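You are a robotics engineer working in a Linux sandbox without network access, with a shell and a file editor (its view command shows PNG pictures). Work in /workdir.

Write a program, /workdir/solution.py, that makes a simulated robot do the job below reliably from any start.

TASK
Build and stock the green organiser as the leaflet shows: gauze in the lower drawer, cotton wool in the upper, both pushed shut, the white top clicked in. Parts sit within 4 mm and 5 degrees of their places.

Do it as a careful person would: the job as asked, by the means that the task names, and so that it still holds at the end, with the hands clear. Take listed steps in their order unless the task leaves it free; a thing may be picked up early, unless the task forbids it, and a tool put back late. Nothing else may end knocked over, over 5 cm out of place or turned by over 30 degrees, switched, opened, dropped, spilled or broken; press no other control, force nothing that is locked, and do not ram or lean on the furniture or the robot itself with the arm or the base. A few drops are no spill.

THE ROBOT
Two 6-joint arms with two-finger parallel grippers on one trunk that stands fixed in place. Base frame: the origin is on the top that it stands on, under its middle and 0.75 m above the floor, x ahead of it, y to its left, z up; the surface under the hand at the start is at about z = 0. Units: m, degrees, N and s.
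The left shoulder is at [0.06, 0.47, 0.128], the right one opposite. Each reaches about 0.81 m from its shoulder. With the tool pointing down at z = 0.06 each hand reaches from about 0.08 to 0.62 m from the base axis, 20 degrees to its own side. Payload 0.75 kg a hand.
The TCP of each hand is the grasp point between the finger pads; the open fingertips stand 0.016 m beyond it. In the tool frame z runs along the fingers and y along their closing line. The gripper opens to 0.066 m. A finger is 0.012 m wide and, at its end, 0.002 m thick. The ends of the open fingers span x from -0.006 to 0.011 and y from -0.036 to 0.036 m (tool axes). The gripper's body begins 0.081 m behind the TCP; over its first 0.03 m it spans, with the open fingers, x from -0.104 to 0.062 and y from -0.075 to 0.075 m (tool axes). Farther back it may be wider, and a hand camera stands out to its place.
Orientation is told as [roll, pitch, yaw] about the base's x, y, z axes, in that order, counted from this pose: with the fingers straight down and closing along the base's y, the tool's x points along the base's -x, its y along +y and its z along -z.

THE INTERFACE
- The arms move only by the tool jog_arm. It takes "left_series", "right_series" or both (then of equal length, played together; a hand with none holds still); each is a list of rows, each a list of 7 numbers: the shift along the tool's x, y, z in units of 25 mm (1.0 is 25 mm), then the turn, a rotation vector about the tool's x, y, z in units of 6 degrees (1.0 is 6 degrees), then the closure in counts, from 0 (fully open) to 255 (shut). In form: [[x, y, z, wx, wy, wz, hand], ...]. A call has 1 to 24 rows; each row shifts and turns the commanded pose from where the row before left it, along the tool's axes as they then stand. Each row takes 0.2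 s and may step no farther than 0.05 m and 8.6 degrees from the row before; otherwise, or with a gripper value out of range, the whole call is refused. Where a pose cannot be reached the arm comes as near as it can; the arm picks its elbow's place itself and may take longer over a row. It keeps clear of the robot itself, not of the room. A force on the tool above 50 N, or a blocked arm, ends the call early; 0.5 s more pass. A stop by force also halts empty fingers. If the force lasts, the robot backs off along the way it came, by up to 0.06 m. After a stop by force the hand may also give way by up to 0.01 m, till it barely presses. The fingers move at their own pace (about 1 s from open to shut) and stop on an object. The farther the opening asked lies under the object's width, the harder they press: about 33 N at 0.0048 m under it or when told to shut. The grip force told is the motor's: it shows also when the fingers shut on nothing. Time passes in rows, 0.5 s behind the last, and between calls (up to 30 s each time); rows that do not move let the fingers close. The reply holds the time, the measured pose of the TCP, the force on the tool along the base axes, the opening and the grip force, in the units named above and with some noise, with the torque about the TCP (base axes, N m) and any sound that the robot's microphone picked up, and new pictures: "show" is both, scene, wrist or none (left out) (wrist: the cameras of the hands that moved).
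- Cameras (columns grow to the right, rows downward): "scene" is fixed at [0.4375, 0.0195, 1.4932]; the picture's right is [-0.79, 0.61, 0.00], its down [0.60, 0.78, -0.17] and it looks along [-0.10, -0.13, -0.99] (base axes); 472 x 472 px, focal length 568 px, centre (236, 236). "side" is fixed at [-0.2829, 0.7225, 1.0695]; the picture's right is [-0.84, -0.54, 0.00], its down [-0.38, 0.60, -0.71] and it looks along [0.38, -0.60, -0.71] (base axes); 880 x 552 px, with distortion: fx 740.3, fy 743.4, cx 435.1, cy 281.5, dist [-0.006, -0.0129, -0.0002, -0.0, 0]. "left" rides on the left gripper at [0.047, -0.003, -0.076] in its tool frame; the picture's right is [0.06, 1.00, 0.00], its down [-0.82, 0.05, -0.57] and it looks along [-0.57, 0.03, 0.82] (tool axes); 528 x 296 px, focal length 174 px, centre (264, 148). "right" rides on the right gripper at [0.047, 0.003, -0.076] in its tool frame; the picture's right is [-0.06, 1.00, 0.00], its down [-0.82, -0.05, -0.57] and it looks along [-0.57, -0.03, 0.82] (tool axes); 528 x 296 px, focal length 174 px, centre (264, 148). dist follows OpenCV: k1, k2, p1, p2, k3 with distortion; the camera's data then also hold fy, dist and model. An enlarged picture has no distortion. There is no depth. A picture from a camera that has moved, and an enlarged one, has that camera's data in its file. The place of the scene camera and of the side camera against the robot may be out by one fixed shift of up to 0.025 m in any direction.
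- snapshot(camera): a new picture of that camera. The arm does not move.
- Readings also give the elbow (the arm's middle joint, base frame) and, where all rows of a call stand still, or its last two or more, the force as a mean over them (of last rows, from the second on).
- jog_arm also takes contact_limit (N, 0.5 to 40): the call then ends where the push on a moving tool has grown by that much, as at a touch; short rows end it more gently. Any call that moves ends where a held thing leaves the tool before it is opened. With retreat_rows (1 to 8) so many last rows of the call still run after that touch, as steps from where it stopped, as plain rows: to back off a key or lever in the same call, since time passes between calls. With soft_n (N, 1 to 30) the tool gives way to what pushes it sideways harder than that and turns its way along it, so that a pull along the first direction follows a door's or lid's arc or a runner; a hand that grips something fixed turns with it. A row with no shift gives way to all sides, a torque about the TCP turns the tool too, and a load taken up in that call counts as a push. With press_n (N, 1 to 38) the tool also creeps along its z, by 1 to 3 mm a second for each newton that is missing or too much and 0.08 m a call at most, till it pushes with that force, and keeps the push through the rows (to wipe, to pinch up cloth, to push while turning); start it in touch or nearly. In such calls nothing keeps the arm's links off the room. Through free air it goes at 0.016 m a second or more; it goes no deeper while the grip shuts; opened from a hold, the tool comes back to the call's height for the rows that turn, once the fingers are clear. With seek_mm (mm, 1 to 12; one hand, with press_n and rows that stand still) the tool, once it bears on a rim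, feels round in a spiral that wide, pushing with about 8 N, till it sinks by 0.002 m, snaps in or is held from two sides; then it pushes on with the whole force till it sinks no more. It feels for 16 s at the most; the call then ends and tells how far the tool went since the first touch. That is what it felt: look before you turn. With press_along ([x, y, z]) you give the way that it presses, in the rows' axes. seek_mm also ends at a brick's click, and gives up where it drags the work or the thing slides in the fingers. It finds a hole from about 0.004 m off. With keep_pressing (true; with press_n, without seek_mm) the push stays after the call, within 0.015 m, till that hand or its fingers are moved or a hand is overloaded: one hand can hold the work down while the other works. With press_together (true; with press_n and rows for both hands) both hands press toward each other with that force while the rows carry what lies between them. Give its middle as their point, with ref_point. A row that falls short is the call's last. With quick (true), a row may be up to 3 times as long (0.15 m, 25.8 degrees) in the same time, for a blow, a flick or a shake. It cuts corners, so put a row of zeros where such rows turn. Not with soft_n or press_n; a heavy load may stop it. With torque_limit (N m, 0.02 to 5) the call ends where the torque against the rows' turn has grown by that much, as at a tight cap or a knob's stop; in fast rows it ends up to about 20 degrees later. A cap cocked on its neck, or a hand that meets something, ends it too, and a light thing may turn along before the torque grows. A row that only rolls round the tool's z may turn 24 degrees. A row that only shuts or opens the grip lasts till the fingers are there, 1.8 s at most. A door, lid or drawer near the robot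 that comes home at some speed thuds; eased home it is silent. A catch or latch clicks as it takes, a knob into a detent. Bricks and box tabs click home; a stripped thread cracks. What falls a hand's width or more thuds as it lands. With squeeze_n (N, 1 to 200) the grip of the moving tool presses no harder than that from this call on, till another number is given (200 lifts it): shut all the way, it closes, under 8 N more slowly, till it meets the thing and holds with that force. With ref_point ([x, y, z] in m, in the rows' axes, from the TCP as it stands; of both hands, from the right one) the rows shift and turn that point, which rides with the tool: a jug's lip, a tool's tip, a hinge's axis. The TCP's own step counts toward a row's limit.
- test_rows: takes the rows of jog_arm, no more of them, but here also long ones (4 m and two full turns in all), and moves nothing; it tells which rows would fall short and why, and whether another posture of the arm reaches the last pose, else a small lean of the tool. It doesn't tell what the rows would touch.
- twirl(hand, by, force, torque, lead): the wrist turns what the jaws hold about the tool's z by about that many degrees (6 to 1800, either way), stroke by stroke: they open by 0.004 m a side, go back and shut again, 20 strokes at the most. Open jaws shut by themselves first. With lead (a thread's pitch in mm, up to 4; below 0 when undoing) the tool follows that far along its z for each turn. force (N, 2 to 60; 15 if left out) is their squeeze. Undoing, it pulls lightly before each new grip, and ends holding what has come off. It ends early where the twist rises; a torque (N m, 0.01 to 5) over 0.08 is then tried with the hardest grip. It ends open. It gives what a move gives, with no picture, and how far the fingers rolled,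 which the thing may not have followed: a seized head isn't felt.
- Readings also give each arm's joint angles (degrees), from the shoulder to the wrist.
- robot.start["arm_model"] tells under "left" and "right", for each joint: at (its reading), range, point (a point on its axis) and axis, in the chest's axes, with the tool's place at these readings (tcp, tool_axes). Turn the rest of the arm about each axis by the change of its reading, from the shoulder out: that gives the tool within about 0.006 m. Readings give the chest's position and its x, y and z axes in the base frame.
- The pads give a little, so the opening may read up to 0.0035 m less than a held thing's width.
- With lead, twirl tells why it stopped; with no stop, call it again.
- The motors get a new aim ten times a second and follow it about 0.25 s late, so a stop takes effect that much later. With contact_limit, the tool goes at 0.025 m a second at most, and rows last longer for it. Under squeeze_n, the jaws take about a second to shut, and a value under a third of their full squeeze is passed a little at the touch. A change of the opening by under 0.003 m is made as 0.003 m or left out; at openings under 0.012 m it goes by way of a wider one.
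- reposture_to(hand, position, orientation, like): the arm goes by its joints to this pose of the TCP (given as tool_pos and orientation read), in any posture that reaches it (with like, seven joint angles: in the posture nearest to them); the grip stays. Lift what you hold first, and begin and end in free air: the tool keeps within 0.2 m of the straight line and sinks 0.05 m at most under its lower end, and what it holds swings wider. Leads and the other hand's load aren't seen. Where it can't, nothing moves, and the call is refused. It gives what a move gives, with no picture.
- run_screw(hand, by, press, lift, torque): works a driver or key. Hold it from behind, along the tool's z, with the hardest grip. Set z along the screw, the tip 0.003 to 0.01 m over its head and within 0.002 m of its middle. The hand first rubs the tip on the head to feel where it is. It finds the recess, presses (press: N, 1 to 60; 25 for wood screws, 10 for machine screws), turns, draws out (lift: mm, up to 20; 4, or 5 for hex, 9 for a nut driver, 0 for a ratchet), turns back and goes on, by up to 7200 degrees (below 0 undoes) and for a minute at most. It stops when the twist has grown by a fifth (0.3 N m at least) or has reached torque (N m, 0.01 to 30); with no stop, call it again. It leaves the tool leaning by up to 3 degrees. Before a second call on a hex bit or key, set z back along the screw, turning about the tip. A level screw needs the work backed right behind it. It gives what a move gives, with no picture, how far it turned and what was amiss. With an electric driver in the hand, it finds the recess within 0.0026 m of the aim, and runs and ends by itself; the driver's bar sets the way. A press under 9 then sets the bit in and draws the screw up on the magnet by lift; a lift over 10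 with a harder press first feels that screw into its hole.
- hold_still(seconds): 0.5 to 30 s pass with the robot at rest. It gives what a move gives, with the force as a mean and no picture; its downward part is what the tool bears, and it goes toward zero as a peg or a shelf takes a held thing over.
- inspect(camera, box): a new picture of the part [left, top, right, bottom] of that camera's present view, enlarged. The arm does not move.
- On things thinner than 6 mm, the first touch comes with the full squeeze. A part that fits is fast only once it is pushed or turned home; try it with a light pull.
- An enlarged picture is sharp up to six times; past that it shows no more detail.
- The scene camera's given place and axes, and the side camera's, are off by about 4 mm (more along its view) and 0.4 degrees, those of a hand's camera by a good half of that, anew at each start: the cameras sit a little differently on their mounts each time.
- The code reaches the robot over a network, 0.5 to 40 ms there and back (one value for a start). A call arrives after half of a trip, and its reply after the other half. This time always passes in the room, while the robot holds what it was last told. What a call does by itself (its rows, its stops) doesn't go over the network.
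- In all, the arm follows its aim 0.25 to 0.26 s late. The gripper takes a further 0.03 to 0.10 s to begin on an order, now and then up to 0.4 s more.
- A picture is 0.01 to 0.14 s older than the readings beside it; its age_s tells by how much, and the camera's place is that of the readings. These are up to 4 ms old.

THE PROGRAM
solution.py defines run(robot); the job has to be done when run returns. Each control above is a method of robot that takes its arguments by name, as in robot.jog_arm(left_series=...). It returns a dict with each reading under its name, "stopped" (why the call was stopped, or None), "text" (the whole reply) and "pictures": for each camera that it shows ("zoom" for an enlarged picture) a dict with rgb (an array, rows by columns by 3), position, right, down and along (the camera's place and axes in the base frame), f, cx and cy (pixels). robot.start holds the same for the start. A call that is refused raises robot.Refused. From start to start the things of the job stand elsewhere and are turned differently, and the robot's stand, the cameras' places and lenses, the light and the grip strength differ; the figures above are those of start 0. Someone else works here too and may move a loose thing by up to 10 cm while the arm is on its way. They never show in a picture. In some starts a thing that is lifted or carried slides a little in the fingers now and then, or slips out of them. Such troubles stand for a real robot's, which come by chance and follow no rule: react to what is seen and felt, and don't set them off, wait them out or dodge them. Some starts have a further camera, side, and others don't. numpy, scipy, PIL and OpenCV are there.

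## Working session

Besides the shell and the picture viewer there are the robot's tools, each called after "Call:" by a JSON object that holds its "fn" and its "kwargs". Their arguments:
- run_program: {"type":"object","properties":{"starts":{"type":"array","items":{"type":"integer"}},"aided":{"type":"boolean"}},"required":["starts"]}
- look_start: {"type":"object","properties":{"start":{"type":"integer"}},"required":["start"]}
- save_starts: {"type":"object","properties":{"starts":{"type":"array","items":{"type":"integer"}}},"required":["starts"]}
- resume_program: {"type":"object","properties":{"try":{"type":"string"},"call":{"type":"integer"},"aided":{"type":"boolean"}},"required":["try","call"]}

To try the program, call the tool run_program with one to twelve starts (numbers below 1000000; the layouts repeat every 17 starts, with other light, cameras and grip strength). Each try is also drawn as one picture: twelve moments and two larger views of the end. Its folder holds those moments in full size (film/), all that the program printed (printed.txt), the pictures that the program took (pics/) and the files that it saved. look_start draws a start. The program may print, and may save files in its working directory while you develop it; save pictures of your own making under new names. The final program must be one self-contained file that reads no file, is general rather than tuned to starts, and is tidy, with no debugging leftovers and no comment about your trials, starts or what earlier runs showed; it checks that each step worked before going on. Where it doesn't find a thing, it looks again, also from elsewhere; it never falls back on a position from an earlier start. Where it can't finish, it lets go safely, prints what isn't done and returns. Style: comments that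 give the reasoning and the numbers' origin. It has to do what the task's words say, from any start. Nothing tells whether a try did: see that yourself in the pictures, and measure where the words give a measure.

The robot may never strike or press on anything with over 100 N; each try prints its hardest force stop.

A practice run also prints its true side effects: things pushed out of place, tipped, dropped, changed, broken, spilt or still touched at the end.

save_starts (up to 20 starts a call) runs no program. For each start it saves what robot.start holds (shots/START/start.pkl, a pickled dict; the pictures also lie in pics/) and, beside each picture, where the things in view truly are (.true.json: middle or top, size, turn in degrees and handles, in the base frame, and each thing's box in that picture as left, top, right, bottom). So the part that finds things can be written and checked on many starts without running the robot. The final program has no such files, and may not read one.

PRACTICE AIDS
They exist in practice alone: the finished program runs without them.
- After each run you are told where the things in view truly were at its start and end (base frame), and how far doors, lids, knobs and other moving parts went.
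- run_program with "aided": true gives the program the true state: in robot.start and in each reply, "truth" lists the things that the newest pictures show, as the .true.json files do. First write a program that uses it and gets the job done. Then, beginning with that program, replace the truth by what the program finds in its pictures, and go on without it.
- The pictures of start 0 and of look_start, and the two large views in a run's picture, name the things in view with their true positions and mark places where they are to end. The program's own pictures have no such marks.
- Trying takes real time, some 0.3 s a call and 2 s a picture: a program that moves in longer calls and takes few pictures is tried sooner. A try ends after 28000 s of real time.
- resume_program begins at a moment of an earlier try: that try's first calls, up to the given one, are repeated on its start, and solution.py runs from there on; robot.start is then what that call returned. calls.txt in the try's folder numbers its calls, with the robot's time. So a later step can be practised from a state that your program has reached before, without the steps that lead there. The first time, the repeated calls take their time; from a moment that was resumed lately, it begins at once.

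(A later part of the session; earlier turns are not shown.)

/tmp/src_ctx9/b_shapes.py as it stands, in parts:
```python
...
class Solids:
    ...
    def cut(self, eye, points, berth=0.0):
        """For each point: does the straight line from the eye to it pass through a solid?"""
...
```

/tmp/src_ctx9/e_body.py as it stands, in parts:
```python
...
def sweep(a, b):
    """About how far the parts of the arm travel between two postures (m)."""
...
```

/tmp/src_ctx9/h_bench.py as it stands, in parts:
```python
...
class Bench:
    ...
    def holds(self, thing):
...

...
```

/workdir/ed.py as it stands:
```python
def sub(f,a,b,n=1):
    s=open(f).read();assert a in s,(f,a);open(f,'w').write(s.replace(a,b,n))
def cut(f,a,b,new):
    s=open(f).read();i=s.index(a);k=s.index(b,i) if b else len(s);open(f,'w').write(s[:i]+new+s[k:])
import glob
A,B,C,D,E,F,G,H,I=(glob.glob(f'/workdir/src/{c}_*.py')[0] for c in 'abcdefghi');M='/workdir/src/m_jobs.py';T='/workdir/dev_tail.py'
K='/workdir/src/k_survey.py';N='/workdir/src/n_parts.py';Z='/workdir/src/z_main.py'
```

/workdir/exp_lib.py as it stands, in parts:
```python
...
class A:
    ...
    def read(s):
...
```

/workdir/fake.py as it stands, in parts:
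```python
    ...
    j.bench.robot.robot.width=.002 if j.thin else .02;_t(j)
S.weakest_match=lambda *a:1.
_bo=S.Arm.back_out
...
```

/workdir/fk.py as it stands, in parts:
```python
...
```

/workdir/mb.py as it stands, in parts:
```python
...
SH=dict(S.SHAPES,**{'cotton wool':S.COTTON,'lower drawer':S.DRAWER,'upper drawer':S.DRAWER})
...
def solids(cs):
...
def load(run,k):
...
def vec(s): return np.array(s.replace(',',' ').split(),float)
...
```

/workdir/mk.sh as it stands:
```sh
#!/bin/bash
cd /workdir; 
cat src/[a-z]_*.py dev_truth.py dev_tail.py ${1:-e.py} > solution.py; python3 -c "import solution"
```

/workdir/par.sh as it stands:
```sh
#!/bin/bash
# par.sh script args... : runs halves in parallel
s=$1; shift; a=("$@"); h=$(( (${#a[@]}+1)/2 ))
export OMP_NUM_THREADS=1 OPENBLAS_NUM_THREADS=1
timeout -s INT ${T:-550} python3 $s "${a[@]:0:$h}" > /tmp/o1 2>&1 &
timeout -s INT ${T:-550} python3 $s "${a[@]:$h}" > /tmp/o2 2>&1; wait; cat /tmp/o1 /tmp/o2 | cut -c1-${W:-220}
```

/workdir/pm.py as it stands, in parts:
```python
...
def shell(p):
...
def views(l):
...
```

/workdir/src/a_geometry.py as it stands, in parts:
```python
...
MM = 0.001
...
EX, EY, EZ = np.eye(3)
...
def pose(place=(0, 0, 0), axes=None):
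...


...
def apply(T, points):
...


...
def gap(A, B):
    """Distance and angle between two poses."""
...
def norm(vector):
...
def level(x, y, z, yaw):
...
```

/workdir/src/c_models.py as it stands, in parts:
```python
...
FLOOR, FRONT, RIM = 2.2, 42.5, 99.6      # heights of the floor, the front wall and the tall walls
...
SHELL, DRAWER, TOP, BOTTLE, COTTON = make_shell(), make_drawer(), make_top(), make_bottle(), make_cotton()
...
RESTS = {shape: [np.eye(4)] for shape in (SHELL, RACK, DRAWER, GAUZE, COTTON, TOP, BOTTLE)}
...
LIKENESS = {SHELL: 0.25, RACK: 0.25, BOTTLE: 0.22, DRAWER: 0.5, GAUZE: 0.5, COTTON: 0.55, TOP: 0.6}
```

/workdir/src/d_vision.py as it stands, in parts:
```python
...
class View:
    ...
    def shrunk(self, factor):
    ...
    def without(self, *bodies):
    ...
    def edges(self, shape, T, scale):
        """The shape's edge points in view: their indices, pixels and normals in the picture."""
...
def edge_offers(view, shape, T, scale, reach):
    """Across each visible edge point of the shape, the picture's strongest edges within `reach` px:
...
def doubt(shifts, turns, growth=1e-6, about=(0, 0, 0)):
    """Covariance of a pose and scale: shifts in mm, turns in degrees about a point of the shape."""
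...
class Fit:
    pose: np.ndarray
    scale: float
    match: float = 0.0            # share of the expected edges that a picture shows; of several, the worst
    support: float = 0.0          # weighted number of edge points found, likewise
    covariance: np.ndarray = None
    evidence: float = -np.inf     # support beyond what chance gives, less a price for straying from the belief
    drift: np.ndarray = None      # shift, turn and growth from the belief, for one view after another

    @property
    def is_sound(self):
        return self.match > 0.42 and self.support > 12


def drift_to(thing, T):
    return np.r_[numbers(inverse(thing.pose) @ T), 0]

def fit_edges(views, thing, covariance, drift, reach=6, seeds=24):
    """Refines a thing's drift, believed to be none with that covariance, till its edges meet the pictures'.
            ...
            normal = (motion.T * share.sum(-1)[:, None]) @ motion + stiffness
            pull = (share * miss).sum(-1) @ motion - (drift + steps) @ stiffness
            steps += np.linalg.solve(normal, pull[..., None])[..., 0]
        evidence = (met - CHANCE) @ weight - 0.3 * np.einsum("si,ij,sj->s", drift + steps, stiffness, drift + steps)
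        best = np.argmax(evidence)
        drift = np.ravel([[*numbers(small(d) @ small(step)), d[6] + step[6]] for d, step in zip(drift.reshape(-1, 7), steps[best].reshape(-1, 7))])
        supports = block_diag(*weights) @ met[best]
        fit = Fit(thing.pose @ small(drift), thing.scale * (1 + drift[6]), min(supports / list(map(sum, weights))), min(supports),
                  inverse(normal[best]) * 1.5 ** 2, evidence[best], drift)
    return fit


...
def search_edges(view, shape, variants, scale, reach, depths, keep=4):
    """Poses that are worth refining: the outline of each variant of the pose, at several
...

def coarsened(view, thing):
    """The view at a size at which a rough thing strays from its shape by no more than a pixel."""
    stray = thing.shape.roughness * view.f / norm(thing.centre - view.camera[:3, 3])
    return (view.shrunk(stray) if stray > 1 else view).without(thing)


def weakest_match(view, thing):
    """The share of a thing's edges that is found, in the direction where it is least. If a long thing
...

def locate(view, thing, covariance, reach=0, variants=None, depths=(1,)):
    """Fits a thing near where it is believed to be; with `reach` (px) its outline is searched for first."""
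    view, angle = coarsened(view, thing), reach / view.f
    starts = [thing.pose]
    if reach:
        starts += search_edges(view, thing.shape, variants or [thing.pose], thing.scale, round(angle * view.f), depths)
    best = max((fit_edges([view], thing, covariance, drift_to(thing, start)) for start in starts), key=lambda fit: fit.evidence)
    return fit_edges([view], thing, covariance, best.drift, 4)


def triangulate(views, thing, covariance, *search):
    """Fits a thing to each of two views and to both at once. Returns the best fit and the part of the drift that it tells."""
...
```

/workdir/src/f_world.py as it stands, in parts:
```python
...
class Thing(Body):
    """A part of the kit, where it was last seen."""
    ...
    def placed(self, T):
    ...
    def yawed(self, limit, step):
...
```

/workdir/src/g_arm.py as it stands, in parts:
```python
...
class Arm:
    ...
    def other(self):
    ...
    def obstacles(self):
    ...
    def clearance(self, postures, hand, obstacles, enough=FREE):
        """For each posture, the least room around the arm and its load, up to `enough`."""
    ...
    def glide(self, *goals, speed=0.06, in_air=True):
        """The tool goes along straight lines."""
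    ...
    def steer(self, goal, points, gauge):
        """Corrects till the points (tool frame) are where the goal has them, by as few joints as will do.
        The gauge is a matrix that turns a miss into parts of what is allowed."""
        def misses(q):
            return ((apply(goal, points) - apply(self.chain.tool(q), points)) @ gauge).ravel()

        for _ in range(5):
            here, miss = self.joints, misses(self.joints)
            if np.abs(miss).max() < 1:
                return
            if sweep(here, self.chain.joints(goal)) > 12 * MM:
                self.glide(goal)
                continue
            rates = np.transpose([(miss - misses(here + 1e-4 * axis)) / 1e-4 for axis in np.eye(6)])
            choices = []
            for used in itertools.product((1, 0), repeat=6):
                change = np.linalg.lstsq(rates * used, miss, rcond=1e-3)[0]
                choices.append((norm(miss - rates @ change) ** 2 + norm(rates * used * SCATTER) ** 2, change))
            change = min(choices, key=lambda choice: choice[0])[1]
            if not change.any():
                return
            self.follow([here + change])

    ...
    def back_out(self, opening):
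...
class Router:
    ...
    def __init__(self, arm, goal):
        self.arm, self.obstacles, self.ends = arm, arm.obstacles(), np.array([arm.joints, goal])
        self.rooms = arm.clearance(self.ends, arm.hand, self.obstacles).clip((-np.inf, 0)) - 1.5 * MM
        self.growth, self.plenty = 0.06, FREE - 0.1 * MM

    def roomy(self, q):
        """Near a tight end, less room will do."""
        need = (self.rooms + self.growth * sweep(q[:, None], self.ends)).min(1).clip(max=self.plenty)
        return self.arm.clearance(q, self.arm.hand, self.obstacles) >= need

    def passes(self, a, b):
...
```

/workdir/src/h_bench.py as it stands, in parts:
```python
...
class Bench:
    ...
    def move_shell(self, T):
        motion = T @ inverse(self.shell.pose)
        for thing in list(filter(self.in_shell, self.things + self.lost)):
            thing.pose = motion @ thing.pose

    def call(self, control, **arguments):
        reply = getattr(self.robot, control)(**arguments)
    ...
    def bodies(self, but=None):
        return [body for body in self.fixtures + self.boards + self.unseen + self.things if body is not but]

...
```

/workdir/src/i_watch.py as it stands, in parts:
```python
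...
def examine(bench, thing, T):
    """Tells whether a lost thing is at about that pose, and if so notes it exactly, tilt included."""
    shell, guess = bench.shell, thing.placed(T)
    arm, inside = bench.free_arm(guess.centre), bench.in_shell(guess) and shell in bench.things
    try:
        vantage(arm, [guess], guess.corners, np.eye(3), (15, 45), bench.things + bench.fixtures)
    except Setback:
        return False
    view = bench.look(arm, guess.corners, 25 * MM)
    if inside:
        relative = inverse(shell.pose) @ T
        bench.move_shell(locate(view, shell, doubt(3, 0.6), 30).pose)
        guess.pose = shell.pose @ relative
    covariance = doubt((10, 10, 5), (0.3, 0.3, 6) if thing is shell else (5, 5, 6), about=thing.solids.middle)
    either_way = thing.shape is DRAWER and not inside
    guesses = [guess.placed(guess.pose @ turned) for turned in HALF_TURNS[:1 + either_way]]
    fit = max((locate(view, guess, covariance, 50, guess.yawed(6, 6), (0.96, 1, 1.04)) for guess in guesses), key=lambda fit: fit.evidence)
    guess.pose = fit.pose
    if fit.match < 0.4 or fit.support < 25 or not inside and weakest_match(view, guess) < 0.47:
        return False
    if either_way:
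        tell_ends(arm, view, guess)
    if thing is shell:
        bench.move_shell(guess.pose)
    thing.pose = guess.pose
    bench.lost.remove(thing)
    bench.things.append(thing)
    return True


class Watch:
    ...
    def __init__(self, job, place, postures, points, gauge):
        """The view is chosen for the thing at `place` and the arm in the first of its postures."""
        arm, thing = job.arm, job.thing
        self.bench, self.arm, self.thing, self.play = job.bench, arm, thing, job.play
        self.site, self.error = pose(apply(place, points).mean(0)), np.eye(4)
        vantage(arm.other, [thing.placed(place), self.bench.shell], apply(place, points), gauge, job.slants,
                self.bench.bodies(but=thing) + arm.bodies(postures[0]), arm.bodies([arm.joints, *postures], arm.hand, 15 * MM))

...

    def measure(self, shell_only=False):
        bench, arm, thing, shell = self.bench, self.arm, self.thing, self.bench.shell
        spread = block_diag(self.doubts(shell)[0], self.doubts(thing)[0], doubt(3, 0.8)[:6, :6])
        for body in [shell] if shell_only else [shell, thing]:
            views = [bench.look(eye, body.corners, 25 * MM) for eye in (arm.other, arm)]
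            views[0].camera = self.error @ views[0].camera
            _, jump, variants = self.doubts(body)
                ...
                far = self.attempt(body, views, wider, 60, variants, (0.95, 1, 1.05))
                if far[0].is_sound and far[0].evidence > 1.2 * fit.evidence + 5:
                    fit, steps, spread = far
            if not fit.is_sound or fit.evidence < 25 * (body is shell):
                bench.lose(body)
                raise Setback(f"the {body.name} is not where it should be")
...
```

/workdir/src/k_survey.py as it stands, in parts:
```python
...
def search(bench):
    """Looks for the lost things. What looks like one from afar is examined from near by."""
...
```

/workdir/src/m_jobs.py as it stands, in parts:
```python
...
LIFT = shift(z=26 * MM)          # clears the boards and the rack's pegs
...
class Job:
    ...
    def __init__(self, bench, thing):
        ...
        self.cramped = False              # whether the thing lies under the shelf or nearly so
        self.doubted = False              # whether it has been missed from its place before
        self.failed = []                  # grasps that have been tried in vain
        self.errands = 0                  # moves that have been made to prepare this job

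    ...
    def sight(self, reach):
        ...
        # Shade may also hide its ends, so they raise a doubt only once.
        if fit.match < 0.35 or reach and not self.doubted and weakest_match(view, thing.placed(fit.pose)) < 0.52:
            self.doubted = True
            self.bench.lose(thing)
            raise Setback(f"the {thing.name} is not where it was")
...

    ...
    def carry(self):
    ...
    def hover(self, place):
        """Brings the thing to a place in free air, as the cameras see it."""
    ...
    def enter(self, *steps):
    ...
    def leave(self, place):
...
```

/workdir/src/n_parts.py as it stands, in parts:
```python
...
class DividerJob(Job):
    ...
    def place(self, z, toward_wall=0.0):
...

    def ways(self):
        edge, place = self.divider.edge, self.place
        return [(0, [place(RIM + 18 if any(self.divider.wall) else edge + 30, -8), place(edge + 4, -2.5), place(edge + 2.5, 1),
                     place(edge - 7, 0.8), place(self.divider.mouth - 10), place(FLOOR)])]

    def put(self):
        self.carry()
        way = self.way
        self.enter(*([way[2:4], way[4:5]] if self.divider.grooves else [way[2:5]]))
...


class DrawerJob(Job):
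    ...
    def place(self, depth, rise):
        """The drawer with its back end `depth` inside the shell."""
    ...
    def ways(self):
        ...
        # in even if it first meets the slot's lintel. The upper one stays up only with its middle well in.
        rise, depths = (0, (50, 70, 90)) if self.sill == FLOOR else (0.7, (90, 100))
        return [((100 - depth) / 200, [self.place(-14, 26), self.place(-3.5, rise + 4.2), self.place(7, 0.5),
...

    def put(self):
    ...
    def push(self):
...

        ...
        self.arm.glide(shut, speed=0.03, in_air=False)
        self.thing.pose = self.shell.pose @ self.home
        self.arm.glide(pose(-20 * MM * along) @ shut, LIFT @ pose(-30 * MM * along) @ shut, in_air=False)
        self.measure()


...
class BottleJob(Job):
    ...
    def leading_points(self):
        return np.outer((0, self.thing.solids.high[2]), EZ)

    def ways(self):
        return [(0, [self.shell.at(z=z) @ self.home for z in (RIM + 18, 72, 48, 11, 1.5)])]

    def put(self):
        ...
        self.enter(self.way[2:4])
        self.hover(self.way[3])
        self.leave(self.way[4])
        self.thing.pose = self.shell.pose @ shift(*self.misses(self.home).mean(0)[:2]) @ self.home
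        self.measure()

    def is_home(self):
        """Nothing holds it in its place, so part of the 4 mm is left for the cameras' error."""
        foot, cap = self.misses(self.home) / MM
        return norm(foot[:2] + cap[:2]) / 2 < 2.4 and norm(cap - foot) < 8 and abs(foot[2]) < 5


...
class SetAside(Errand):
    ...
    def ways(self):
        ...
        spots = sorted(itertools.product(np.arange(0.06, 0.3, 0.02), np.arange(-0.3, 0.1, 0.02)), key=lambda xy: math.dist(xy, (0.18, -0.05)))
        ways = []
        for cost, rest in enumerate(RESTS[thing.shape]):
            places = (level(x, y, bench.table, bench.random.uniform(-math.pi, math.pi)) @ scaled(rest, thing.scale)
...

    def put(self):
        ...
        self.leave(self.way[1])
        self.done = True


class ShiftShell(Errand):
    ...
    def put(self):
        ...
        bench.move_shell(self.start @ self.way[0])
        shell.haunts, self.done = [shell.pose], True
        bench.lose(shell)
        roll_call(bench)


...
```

```bash
cd /workdir && cat > an53.py <<'EOF'
from mb import *
for run in sys.argv[1:]:
    L=open(f'/workdir/runs/{run}/printed.txt').read().split('\n')
    def show(x):
        m=re.search(r'\] fit (\d+) .*match ([\d.]+) sup (\d+) ev (-?\w+) d (\[.*?\])',x);k=int(m[1]);V,name,T,s=load(run,k);P=pickle.load(open(f'/workdir/runs/{run}/f{k:03d}.pkl','rb'))[-1]
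        try: h=S.weakest_match(V[0],S.Thing(name,SH.get(name,S.RACK),P,s))
        except Exception: h=-1
        return f'{k} m{m[2]} s{m[3]} h{h:.2f} {vec(m[5][1:-1]).round().astype(int)}'
    on=False
    for i,l in enumerate(L):
        if 'not where it was' in l: print(run[1:3],run[-3:],l.split(':')[0],show(L[i-1]));on=True
        if '] examine' in l and (on or 'False' in l) and '] fit' in L[i-1]: print('     ',run[-3:],re.search(r'examine (.*) at',l)[1],show(L[i-1-('drawer' in l and '] fit' in L[i-2])]),l.split('err')[1][:22])
        if '] plan' in l: on=False
EOF
python3 an53.py $(ls runs | grep '^026') | sed 's/  */ /g; s/\[ /[/g'
```

```text
26 116 tall short divider 98 m0.68 s101 h0.51 [0 2 0 2 1 0]
 116 tall short divider True 99 m0.74 s121 h0.79 [0 2 2 2 0 0] [4. -0. -1.] 11.4s
 121 bottle False 198 m0.30 s52 h0.34 [2 1 5 7 1 1] 3.2s
26 136 top 221 m0.50 s180 h0.50 [0 -1 -3 0 0 0]
 136 top True 222 m0.50 s173 h0.53 [0 2 -3 -1 0 0] [-2. -1. -2.] 6.0s
26 137 top 187 m0.49 s140 h0.53 [-3 -1 6 -1 1 0]
 137 top True 188 m0.80 s303 h0.82 [-3 1 6 -1 2 -1] [0. -3. -3.] 37.1s
26 141 lower drawer 126 m0.27 s53 h0.14 [3 0 -2 1 0 -3]
 141 lower drawer False 127 m0.34 s109 h0.11 [-8 -17 -9 -4 -1 -1] 11.0s
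 141 lower drawer True 131 m0.82 s281 h0.81 [0 0 0 0 0 0] [-65. -75. -2.] 13.9
26 143 gauze 109 m0.10 s9 h0.15 [1 2 0 0 0 1]
 143 gauze False 110 m0.29 s22 h0.18 [-14 -8 -1 3 2 -5] 3.1s
 143 gauze True 111 m0.79 s86 h0.91 [3 -4 -6 1 0 1] [-55. -44. -1.] 4.4s
 143 top False 194 m0.55 s207 h0.46 [-9 -21 3 0 -2 -3] 15.8s
26 143 top 196 m0.54 s141 h0.55 [0 -1 0 0 0 0]
 143 top True 197 m0.69 s289 h0.78 [0 0 0 0 0 0] [9. 26. -1.] 21.9s
26 144 left short divider 69 m0.81 s83 h0.50 [0 1 1 0 0 0]
 144 left short divider True 70 m0.62 s71 h0.62 [-2 1 -3 0 0 0] [8. 3. -0.] 5.5s
26 144 right short divider 83 m0.90 s90 h0.54 [-3 2 -1 0 0 -1]
 144 right short divider True 84 m0.51 s70 h0.55 [-3 2 -2 0 0 0] [9. 4. -0.] 7.1s
26 145 low long divider 54 m0.78 s217 h0.49 [-6 0 3 0 -1 0]
 145 low long divider True 55 m0.86 s169 h0.79 [0 0 2 0 0 0] [5. 2. 0.] 4.5s
```

```bash
cd /workdir && grep -H 'left the tool' runs/*/printed.txt | grep -v STOPPED | cut -c1-110; grep -H 'SOUND' runs/*/printed.txt | grep -v snap | cut -c1-120 | head -20; ls runs | cut -c1-3 | uniq -c | tr '\n' ' '; python3 - <<'EOF'
import pickle,glob
from collections import defaultdict
R=defaultdict(list)
for f in glob.glob('/tmp/h0*.pkl'):
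    for k,v in pickle.load(open(f,'rb')).items(): R[k]+=v
for k,v in R.items():
    fs=sorted([(float(a),float(b)) for x in v for a,b in x[4]])
    print(k,len(v),'true low',[(float(x[1]),float(x[0])) for x in sorted(v)[:6]],'false',len(fs),fs[-6:], sorted(fs,key=lambda x:x[1])[-5:])
EOF
```

```text
runs/023_start118/printed.txt:bottle: the right arm was stopped in row 6 (right hand): the held thing left the
runs/025_start108/printed.txt:upper drawer: the left arm was stopped in row 5 (left hand): the held thing left
runs/025_start116/printed.txt:gauze: the left arm was stopped in row 5 (left hand): the held thing left the to
runs/026_start143/printed.txt:top: the right arm was stopped in row 6 (right hand): the held thing left the to
runs/023_start104/printed.txt:[1322s c780] SOUND heard: pop [('heard', 'pop')]
runs/023_start109/printed.txt:[1211s c564] SOUND heard: thud [('heard', 'thud')]
      1 002       1 003       2 004       1 006       1 007       1 008       2 009       2 010       2 011       2 012       2 013       2 014       2 015       2 016       2 017       2 019       1 020       2 021       1 022       4 023       6 024      10 025      10 026 divider 104 true low [(0.73, 0.37), (0.74, 0.37), (0.61, 0.45), (0.68, 0.47), (0.82, 0.48), (0.85, 0.49)] false 198 [(0.82, 0.46), (0.86, 0.3), (0.88, 0.65), (0.9, 0.78), (0.93, 0.79), (0.93, 0.79)] [(0.74, 0.67), (0.9, 0.78), (0.93, 0.79), (0.93, 0.79), (0.79, 0.82)]
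bottle 32 true low [(0.32, 0.39), (0.56, 0.52), (0.56, 0.54), (0.56, 0.6), (0.54, 0.64), (0.5, 0.69)] false 5 [(0.35, 0.3), (0.35, 0.41), (0.36, 0.36), (0.36, 0.44), (0.37, 0.29)] [(0.37, 0.29), (0.35, 0.3), (0.36, 0.36), (0.35, 0.41), (0.36, 0.44)]
drawer 38 true low [(0.43, 0.2), (0.42, 0.54), (0.63, 0.61), (0.81, 0.63), (0.85, 0.69), (0.85, 0.7)] false 74 [(0.73, 0.45), (0.74, 0.12), (0.74, 0.3), (0.76, 0.43), (0.78, 0.5), (0.79, 0.46)] [(0.7, 0.46), (0.79, 0.46), (0.72, 0.5), (0.78, 0.5), (0.67, 0.51)]
gauze 24 true low [(0.9, 0.87), (0.87, 0.89), (0.86, 0.9), (0.85, 0.91), (0.86, 0.91), (0.82, 0.92)] false 48 [(0.73, 0.45), (0.73, 0.46), (0.74, 0.47), (0.74, 0.49), (0.75, 0.38), (0.75, 0.46)] [(0.74, 0.47), (0.65, 0.48), (0.68, 0.48), (0.7, 0.48), (0.74, 0.49)]
wool 18 true low [(0.61, 0.56), (0.53, 0.67), (0.58, 0.67), (0.56, 0.75), (0.56, 0.79), (0.56, 0.81)] false 24 [(0.45, 0.11), (0.46, 0.16), (0.49, 0.16), (0.49, 0.18), (0.5, 0.18), (0.51, 0.13)] [(0.49, 0.18), (0.5, 0.18), (0.38, 0.19), (0.39, 0.21), (0.37, 0.24)]
top 17 true low [(0.46, 0.39), (0.47, 0.39), (0.51, 0.52), (0.54, 0.52), (0.49, 0.53), (0.55, 0.54)] false 26 [(0.41, 0.37), (0.42, 0.24), (0.42, 0.29), (0.42, 0.39), (0.44, 0.22), (0.55, 0.36)] [(0.42, 0.39), (0.37, 0.4), (0.39, 0.4), (0.39, 0.42), (0.4, 0.46)]
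shell 3 true low [(0.75, 0.84), (0.77, 0.85), (0.75, 0.86)] false 6 [(0.41, 0.39), (0.43, 0.44), (0.43, 0.45), (0.46, 0.34), (0.5, 0.42), (0.5, 0.44)] [(0.41, 0.39), (0.5, 0.42), (0.43, 0.44), (0.5, 0.44), (0.43, 0.45)]
```

```bash
cd /workdir && cat > /tmp/e3.py <<'EOF'
from ed import *
cut(N,"        rise, depths = (0, (50, 70, 90))","    def put(self):\n        self.carry()\n        self.enter(self.way[2:4], self.way[5:6])",
'''        entry = [self.place(-14, 26), self.place(-3.5, 3.9), self.place(7, 0.2), self.place(11, -1)]
        return [((100 - depth) / 200, entry + [self.place(y, 0) for y in np.linspace(25, depth, 5)])
                for depth in ((50, 70, 90) if self.sill == FLOOR else (90, 100))]

''')
sub(G,'''        self.arm, self.obstacles, self.ends = arm, arm.obstacles(), np.array([arm.joints, goal])
        self.rooms = arm.clearance(self.ends, arm.hand, self.obstacles).clip((-np.inf, 0)) - 1.5 * MM
''','''        self.arm, self.ends, obstacles = arm, np.array([arm.joints, goal]), arm.obstacles()
        # What the arm seems to be in already is reckoned apart, or that would excuse it from clearing the rest.
        entered = [body for body in obstacles if arm.clearance(arm.joints, arm.hand, [body])[0] < 0]
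        self.groups = [(group, arm.clearance(self.ends, arm.hand, group).clip((-np.inf, 0)) - 1.5 * MM)
                       for group in ([body for body in obstacles if body not in entered], *zip(entered))]
''')
sub(G,'''        need = (self.rooms + self.growth * sweep(q[:, None], self.ends)).min(1).clip(max=self.plenty)
        return self.arm.clearance(q, self.arm.hand, self.obstacles) >= need
''','''        gain = self.growth * sweep(q[:, None], self.ends)
        return np.all([self.arm.clearance(q, self.arm.hand, group) >= (rooms + gain).min(1).clip(max=self.plenty)
                       for group, rooms in self.groups], axis=0)
''')
sub(H,'''        return [body for body in self.fixtures + self.boards + self.unseen + self.things if body is not but]''',
'''        missed = [self.shell] if self.shell in self.lost else []   # as a rule it has only been nudged
        return [body for body in self.fixtures + self.boards + self.unseen + self.things + missed if body is not but]''')
sub(H,'''            thing.pose = motion @ thing.pose
''','''            thing.pose = motion @ thing.pose
        self.shell.haunts = [T]
''')
sub(N,'''        shell.haunts, self.done = [shell.pose], True
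''','''        self.done = True
''')
sub(I,'''    guess.pose = fit.pose
    if fit.match < 0.4 or fit.support < 25 or not inside and weakest_match(view, guess) < 0.47:
''','''    if inside:   # there few of its edges show, so the expected pose gets the benefit of the doubt
        near = locate(view, guess, doubt(2, 1, about=thing.solids.middle))
        fit = fit if fit.beats(near) or near.match < 0.4 else near
    guess.pose, in_full_view = fit.pose, thing.shape in LIKENESS and (thing is shell or not inside)
    if fit.match < 0.4 or fit.support < 25 or in_full_view and weakest_match(view, guess) < 0.47:
''')
sub(I,'''guess.pose, in_full_view = fit.pose, thing.shape in LIKENESS and (thing is shell or not inside)''','''guess.pose, in_full_view = fit.pose, thing.shape in LIKENESS and not inside''')
sub(D,'''        return self.match > 0.42 and self.support > 12
''','''        return self.match > 0.42 and self.support > 12

    def beats(self, other):
        return self.evidence > 1.2 * other.evidence + 5
''')
sub(I,'''                if far[0].is_sound and far[0].evidence > 1.2 * fit.evidence + 5:
                    fit, steps, spread = far
            if not fit.is_sound or fit.evidence < 25 * (body is shell):
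''','''                if far[0].is_sound and far[0].beats(fit):
                    fit, steps, spread = far
            if not (fit.evidence > 100 or fit.is_sound and fit.evidence > 25 if body is shell else fit.is_sound or self.faint and fit.evidence > 5):
''')
sub(I,'''        self.site, self.error = pose(apply(place, points).mean(0)), np.eye(4)
''','''        self.site, self.error = pose(apply(place, points).mean(0)), np.eye(4)
        self.faint = False        # whether few of the thing's edges are expected to show
''')
sub(N,'''        self.thing.pose = self.shell.pose @ self.home
        self.arm.glide(pose(-20 * MM * along) @ shut, LIFT @ pose(-30 * MM * along) @ shut, in_air=False)
''','''        self.thing.pose, self.watch.faint = self.shell.pose @ self.home, True   # flush and green on green
        self.arm.glide(pose(-20 * MM * along) @ shut, LIFT @ pose(-30 * MM * along) @ shut, in_air=False)
''')
sub(N,'''    def ways(self):
        bench, thing = self.bench, self.thing
        keep_off''','''    def ways(self):
        bench, thing = self.bench, self.thing
        keep_off''')
sub(N,'''        ways = []
        for cost, rest in enumerate(RESTS[thing.shape]):''','''        ways = [(2, self.way)] if bench.holds(thing) else []
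        for cost, rest in enumerate(RESTS[thing.shape]):''')
sub(N,'''(RIM + 18, 72, 48, 11, 1.5)''','''(RIM + 18, 72, 48, 11, 3.5)''')
sub(N,'''        self.hover(self.way[3])
        self.leave(self.way[4])
''','''        self.hover(self.way[4])   # any further move would add to the error, so it is let go just above the floor
        self.arm.back_out(self.release)
''')
sub(N,'''        return np.outer((0, self.thing.solids.high[2]), EZ)
''','''        return np.outer((0, 0.7), EZ * self.thing.solids.high)
''')
sub(N,'''        foot, cap = self.misses(self.home) / MM
''','''        foot, cap = self.misses(self.home, np.outer((0, 1), EZ * self.thing.solids.high)) / MM
''')
sub(G,'''        for _ in range(5):
            here, miss''','''        for _ in range(8):
            here, miss''')
sub(M,'''        self.doubted = False              # whether it has been missed from its place before
''','''        self.wary = thing.shape in LIKENESS   # of faint ends; those of a divider are too small to tell anything
''')
sub(M,'''reach and not self.doubted and weakest''','''reach and self.wary and weakest''')
sub(M,'''            self.doubted = True
''','''            self.wary = False
''')
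EOF
PYTHONPATH=. python3 /tmp/e3.py; ./mk.sh; cat src/b_shapes.py | sed -n '1,110p'
```

```text
# --------------------------------------------------------------------------------------
# Shapes: unions of convex solids, with points along their edges and on their faces
# --------------------------------------------------------------------------------------

def box(xs, ys, zs):
    return np.array([(x, y, z) for x in xs for y in ys for z in zs], float)


def grid(xs, ys, step):
    return box(*(np.arange(low, high + step / 2, step) for low, high in (xs, ys)), (0,))


def prism(outline, zs):
    return np.array([(x, y, z) for x, y in outline for z in zs], float)


def ring(radius, z, count=24):
    angles = np.arange(count) * 2 * math.pi / count
    return np.c_[radius * np.cos(angles), radius * np.sin(angles), np.full(count, z)]


def creases(hull):
    """The hull's edges, as the two faces that meet there and the two corners."""
    normals = hull.equations[:, :3]
    for a, neighbours in enumerate(hull.neighbors):
        for opposite, b in enumerate(neighbours):
            if a < b and normals[a] @ normals[b] < 0.999:
                yield (a, b, *np.delete(hull.simplices[a], opposite))


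class Solids:
    """Convex solids, each given by its corners; tells what lies in them or behind them."""

    def __init__(self, corner_sets):
        self.corner_sets = [np.asarray(corners, float) for corners in corner_sets]
        self.hulls = [ConvexHull(corners) for corners in self.corner_sets]
        planes = [np.unique(hull.equations.round(7), axis=0) for hull in self.hulls]
        self.planes = np.vstack(planes)
        self.firsts = np.cumsum([0] + [len(p) for p in planes[:-1]])
        self.corners = np.vstack(self.corner_sets)
        self.low, self.high = self.corners.min(0), self.corners.max(0)
        self.middle = (self.low + self.high) / 2
        self.bounds = box(*zip(self.low, self.high))

    @cached_property
    def wire(self):
        """Points along the solids' edges, closer together on small solids."""
        points = [self.corners]
        for corners, hull in zip(self.corner_sets, self.hulls):
            for a, b, i, j in creases(hull):
                length = norm(corners[i] - corners[j])
                points.append(np.linspace(corners[i], corners[j], 2 + int(length / (3 * MM + 0.02 * length)))[1:-1])
        return np.vstack(points)

    def near(self, low, high, berth=0.0):
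        """Which of the boxes, given by their lowest and highest corners, reach into the bounds?"""
        return ((high > self.low - berth) & (low < self.high + berth)).all(-1)

    def distance(self, points):
        """Below zero inside; outside, never more than the true distance."""
        heights = points @ self.planes[:, :3].T + self.planes[:, 3]
        return np.maximum.reduceat(heights, self.firsts, axis=-1).min(-1)

    def cut(self, eye, points, berth=0.0):
        """For each point: does the straight line from the eye to it pass through a solid?"""
        hit = self.near(np.minimum(points, eye), np.maximum(points, eye), berth)
        if hit.any():
            at_eye = (self.planes[:, :3] @ eye + self.planes[:, 3] - berth).astype(np.float32)
            rate = ((points[hit] - eye) @ self.planes[:, :3].T).astype(np.float32)
            rate[np.abs(rate) < 1e-12] = 1e-12
            crossing = -at_eye / rate
            enters = np.maximum.reduceat(np.where(rate < 0, crossing, 0), self.firsts, axis=1)
            leaves = np.minimum.reduceat(np.where(rate > 0, crossing, 1), self.firsts, axis=1)
            hit[hit] = (np.maximum(enters, 0) < np.minimum(leaves, 1)).any(1)
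        return hit

    def gaps(self, other, poses, enough):
        """Distances to other solids at each of their poses in this frame, up to `enough`."""
        gaps = np.full(len(poses), enough)
        bounds = apply_each(poses, other.bounds)
        close = np.flatnonzero(self.near(bounds.min(1), bounds.max(1), enough))
        if len(close):
            for a, b, relative in ((self, other, poses[close]), (other, self, inverse(poses[close]))):
                points = apply_each(relative, b.wire)
                which, index = np.nonzero(a.near(points, points, enough))
                if len(which):
                    np.minimum.at(gaps, close[which], a.distance(points[which, index]))
        return gaps


def solids_mm(*corner_sets):
    return Solids([np.asarray(corners, float) * MM for corners in corner_sets])


class Shape(Solids):
    """A thing to be found in pictures. Corners and marks are given in mm at scale 1.

    paint: a colour's name, or a function that names the colour of each point in mm.
    marks: printed or punched outlines, as rows of point, direction, lighter side and the face's normal.
    rounded: whether its edges show only where they are its outline.
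    roughness: by how many mm the real outline strays from the model's.
    """

    def __init__(self, corner_sets, paint, marks=(), spacing=3.0, rounded=False, roughness=0.0):
        super().__init__([np.asarray(corners, float) * MM for corners in corner_sets])
        self.roughness = roughness * MM
        self._sample_edges(spacing * MM)
        marks = np.reshape(marks, (-1, 4, 3))
```

```bash
cd /workdir && cat > /tmp/e4.py <<'EOF'
from ed import *
sub(I,'''            if not (fit.evidence > 100 or fit.is_sound and fit.evidence > 25 if body is shell else fit.is_sound or self.faint and fit.evidence > 5):
''','''            if not self.is_credible(body, fit):
''')
sub(I,'''    def measure(self, shell_only=False):
''','''    def is_credible(self, body, fit):
        if body is self.bench.shell:   # it is large and shows plenty of edges
            return fit.evidence > (25 if fit.is_sound else 100)
        return fit.is_sound or self.faint and fit.evidence > 5

    def measure(self, shell_only=False):
''')
EOF
PYTHONPATH=. python3 /tmp/e4.py; ./mk.sh; cat > an54.py <<'EOF'
"""shell fits in Watch: true vs shifted belief"""
from mb import *
rng=np.random.default_rng(1);TR=[];FA=[]
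for run in sys.argv[1:]:
    L=open(f'/workdir/runs/{run}/printed.txt').read().split('\n');n=0
    for i,l in enumerate(L):
        m=re.search(r'\] fit (\d+) shell\*?: (\S+-\S+) match ([\d.]+) sup \d+ ev (\d+)',l)
        if not m or 'shell*' in L[i+1]: continue
        k=int(m[1]);V,name,T,s=load(run,k);P=pickle.load(open(f'/workdir/runs/{run}/f{k:03d}.pkl','rb'))[-1];t=S.Thing('shell',S.SHELL,P,s)
        v=V[1] if m[2]=='7-14' else V[0]
        TR.append((round(float(S.weakest_match(v,t)),2),float(m[3]),int(m[4]),run[-3:],k))
        if '__init__' in L[i-1]+L[i-2] and (n:=n+1)%4==1:
            for _ in range(3):
                a=rng.choice([0,np.pi/2,np.pi,-np.pi/2])+rng.normal(0,.15);d=rng.uniform(.05,.1)
                g=t.placed(P@S.level(d*np.cos(a),d*np.sin(a),0,rng.normal(0,.03)))
                c=S.doubt((20,20,2),(.4,.4,5),.001);cov=np.kron(np.ones((2,2)),c)+S.block_diag(S.doubt(3,.8),S.doubt(.2,.1))
                f,part=S.triangulate(V,g,cov,60,g.yawed(9,3),(.95,1,1.05))
                if S.gap(f.pose,P)[0]>.012: FA.append((round(float(S.weakest_match(V[bool(part.start)],g.placed(f.pose))),2),round(float(f.match),2),int(f.evidence),bool(f.is_sound)))
print('true',len(TR),sorted(TR)[:12]);print('low ev',sorted(TR,key=lambda x:x[2])[:8]);print('false',len(FA),sorted([x for x in FA if x[2]>(25 if x[3] else 100)],key=lambda x:-x[0]))
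EOF
W=1500 ./par.sh an54.py $(ls runs | grep '^026')
```

```text
true 324 [(0.57, 0.53, 62, '121', 227), (0.57, 0.56, 188, '114', 278), (0.57, 0.56, 303, '114', 261), (0.58, 0.57, 318, '114', 266), (0.59, 0.57, 220, '114', 284), (0.59, 0.57, 237, '114', 281), (0.59, 0.58, 223, '114', 287), (0.6, 0.52, 86, '121', 230), (0.6, 0.54, 111, '121', 240), (0.6, 0.57, 249, '114', 290), (0.6, 0.57, 319, '114', 263), (0.6, 0.58, 271, '114', 269)]
low ev [(0.67, 0.5, 56, '114', 163), (0.57, 0.53, 62, '121', 227), (0.69, 0.54, 74, '114', 178), (0.66, 0.53, 79, '114', 155), (0.7, 0.55, 80, '114', 174), (0.67, 0.55, 82, '114', 167), (0.6, 0.52, 86, '121', 230), (0.67, 0.62, 87, '121', 221)]
false 44 [(0.65, 0.84, 31, True), (0.52, 0.46, 34, True), (0.51, 0.45, 39, True), (0.44, 0.42, 54, True), (0.44, 0.42, 55, True), (0.4, 0.47, 119, True), (0.37, 0.41, 128, False), (0.33, 0.43, 33, True)]
true 306 [(0.54, 0.53, 83, '141', 146), (0.55, 0.52, 77, '141', 150), (0.55, 0.56, 202, '144', 234), (0.59, 0.48, 115, '141', 245), (0.59, 0.49, 114, '144', 231), (0.61, 0.43, 75, '141', 241), (0.61, 0.57, 110, '141', 136), (0.62, 0.56, 177, '143', 214), (0.62, 0.56, 231, '141', 248), (0.62, 0.57, 106, '141', 142), (0.62, 0.6, 293, '137', 217), (0.62, 0.65, 317, '144', 198)]
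low ev [(0.61, 0.43, 75, '141', 241), (0.55, 0.52, 77, '141', 150), (0.69, 0.45, 80, '141', 237), (0.54, 0.53, 83, '141', 146), (0.69, 0.51, 90, '141', 233), (0.63, 0.58, 96, '144', 227), (0.76, 0.65, 103, '143', 155), (0.62, 0.57, 106, '141', 142)]
false 44 [(0.63, 0.64, 33, True), (0.61, 0.62, 33, True), (0.61, 0.54, 63, True), (0.58, 0.56, 177, True), (0.53, 0.47, 85, True), (0.53, 0.47, 85, True), (0.49, 0.44, 77, True), (0.47, 0.48, 119, True), (0.45, 0.43, 75, True), (0.45, 0.43, 71, True), (0.37, 0.43, 27, True), (0.37, 0.46, 74, True)]
```

```bash
cd /workdir && cat > /tmp/e5.py <<'EOF'
from ed import *
cut(D,'def coarsened(view, thing):','    best = max((fit_edges([view]','''def locate(view, thing, covariance, reach=0, variants=None, depths=(1,)):
    """Fits a thing near where it is believed to be; with `reach` (px) its outline is searched for first."""
    view = view.without(thing)
    stray = thing.shape.roughness * view.f / norm(thing.centre - view.camera[:3, 3])
    if stray > 1:
        view, reach = view.shrunk(stray), round(reach / stray)
    starts = [thing.pose]
    if reach:
        starts += search_edges(view, thing.shape, variants or [thing.pose], thing.scale, reach, depths)
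''')
sub(D,'''    drift: np.ndarray = None      # shift, turn and growth from the belief, for one view after another
''','''    drift: np.ndarray = None      # shift, turn and growth from the belief, for one view after another
    view: View = None             # the first of the views
''')
sub(D,'''    def beats(self, other):
        return self.evidence > 1.2 * other.evidence + 5
''','''    def beats(self, other):
        return self.evidence > 1.2 * other.evidence + 5

    def weakest_match(self, shape):
        """The match in the direction where it is worst. If a long thing has been shifted
        lengthwise, its sides still match, but its ends do not."""
        offers = self.view and edge_offers(self.view, shape, self.pose, self.scale, 3)
        if not offers:
            return 0.0
        place, merit, weight, _ = offers
        normals = self.view.edges(shape, self.pose, self.scale)[2]
        met = (merit * np.exp(-0.5 * (place / 1.5) ** 2)).max(1)
        return eigh((normals.T * weight * met) @ normals + np.eye(2), (normals.T * weight) @ normals + 2 * np.eye(2))[0][0]
''')
sub(D,'evidence[best], drift)','evidence[best], drift, views[0])')
sub(I,'weakest_match(view, guess)','fit.weakest_match(thing.shape)')
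sub(M,'weakest_match(view, thing.placed(fit.pose))','fit.weakest_match(thing.shape)')
sub(I,'''            return fit.evidence > (25 if fit.is_sound else 100)
''','''            return fit.evidence > 45 and fit.weakest_match(SHELL) > 0.5
''')
EOF
PYTHONPATH=. python3 /tmp/e5.py; sed -i 's/S.weakest_match=lambda/S.Fit.weakest_match=lambda/' fake.py; ./mk.sh; W=250 ./par.sh fk.py 2 4 6 15
```

```text
2 ok robot 625 cpu 118 ['SetAside bottle right cost [11.65] at [-5.29  2.96  5.6 ] z [ 0.59 -0.33  0', 'SetAside bottle right cost [11.65] at [-5.29  2.96  5.6 ] z [ 0.59 -0.33  0', 'SetAside bottle right cost [2.53] at [-7.79 -0.   65.75] z [ 0.87  
4 ok robot 566 cpu 63 []
6 ok robot 574 cpu 78 ['SetAside drawer left cost [0.74] at [ 45.39 -19.43  35.71] z [ 0.    0.34 -', 'SetAside drawer left cost [0.5] at [-45.39  -9.54  36.3 ] z [-0.   -0.5  -0', 'SetAside gauze right cost [2.08] at [-0.   -5.47 24.16] z [ 0.    0.
15 ok robot 590 cpu 71 ['SetAside gauze left cost [8.8] at [ -3.28 -30.85  24.64] z [ 0.2  -0.17 -0.', 'SetAside gauze left cost [8.8] at [ -3.28 -30.85  24.64] z [ 0.2  -0.17 -0.']
```

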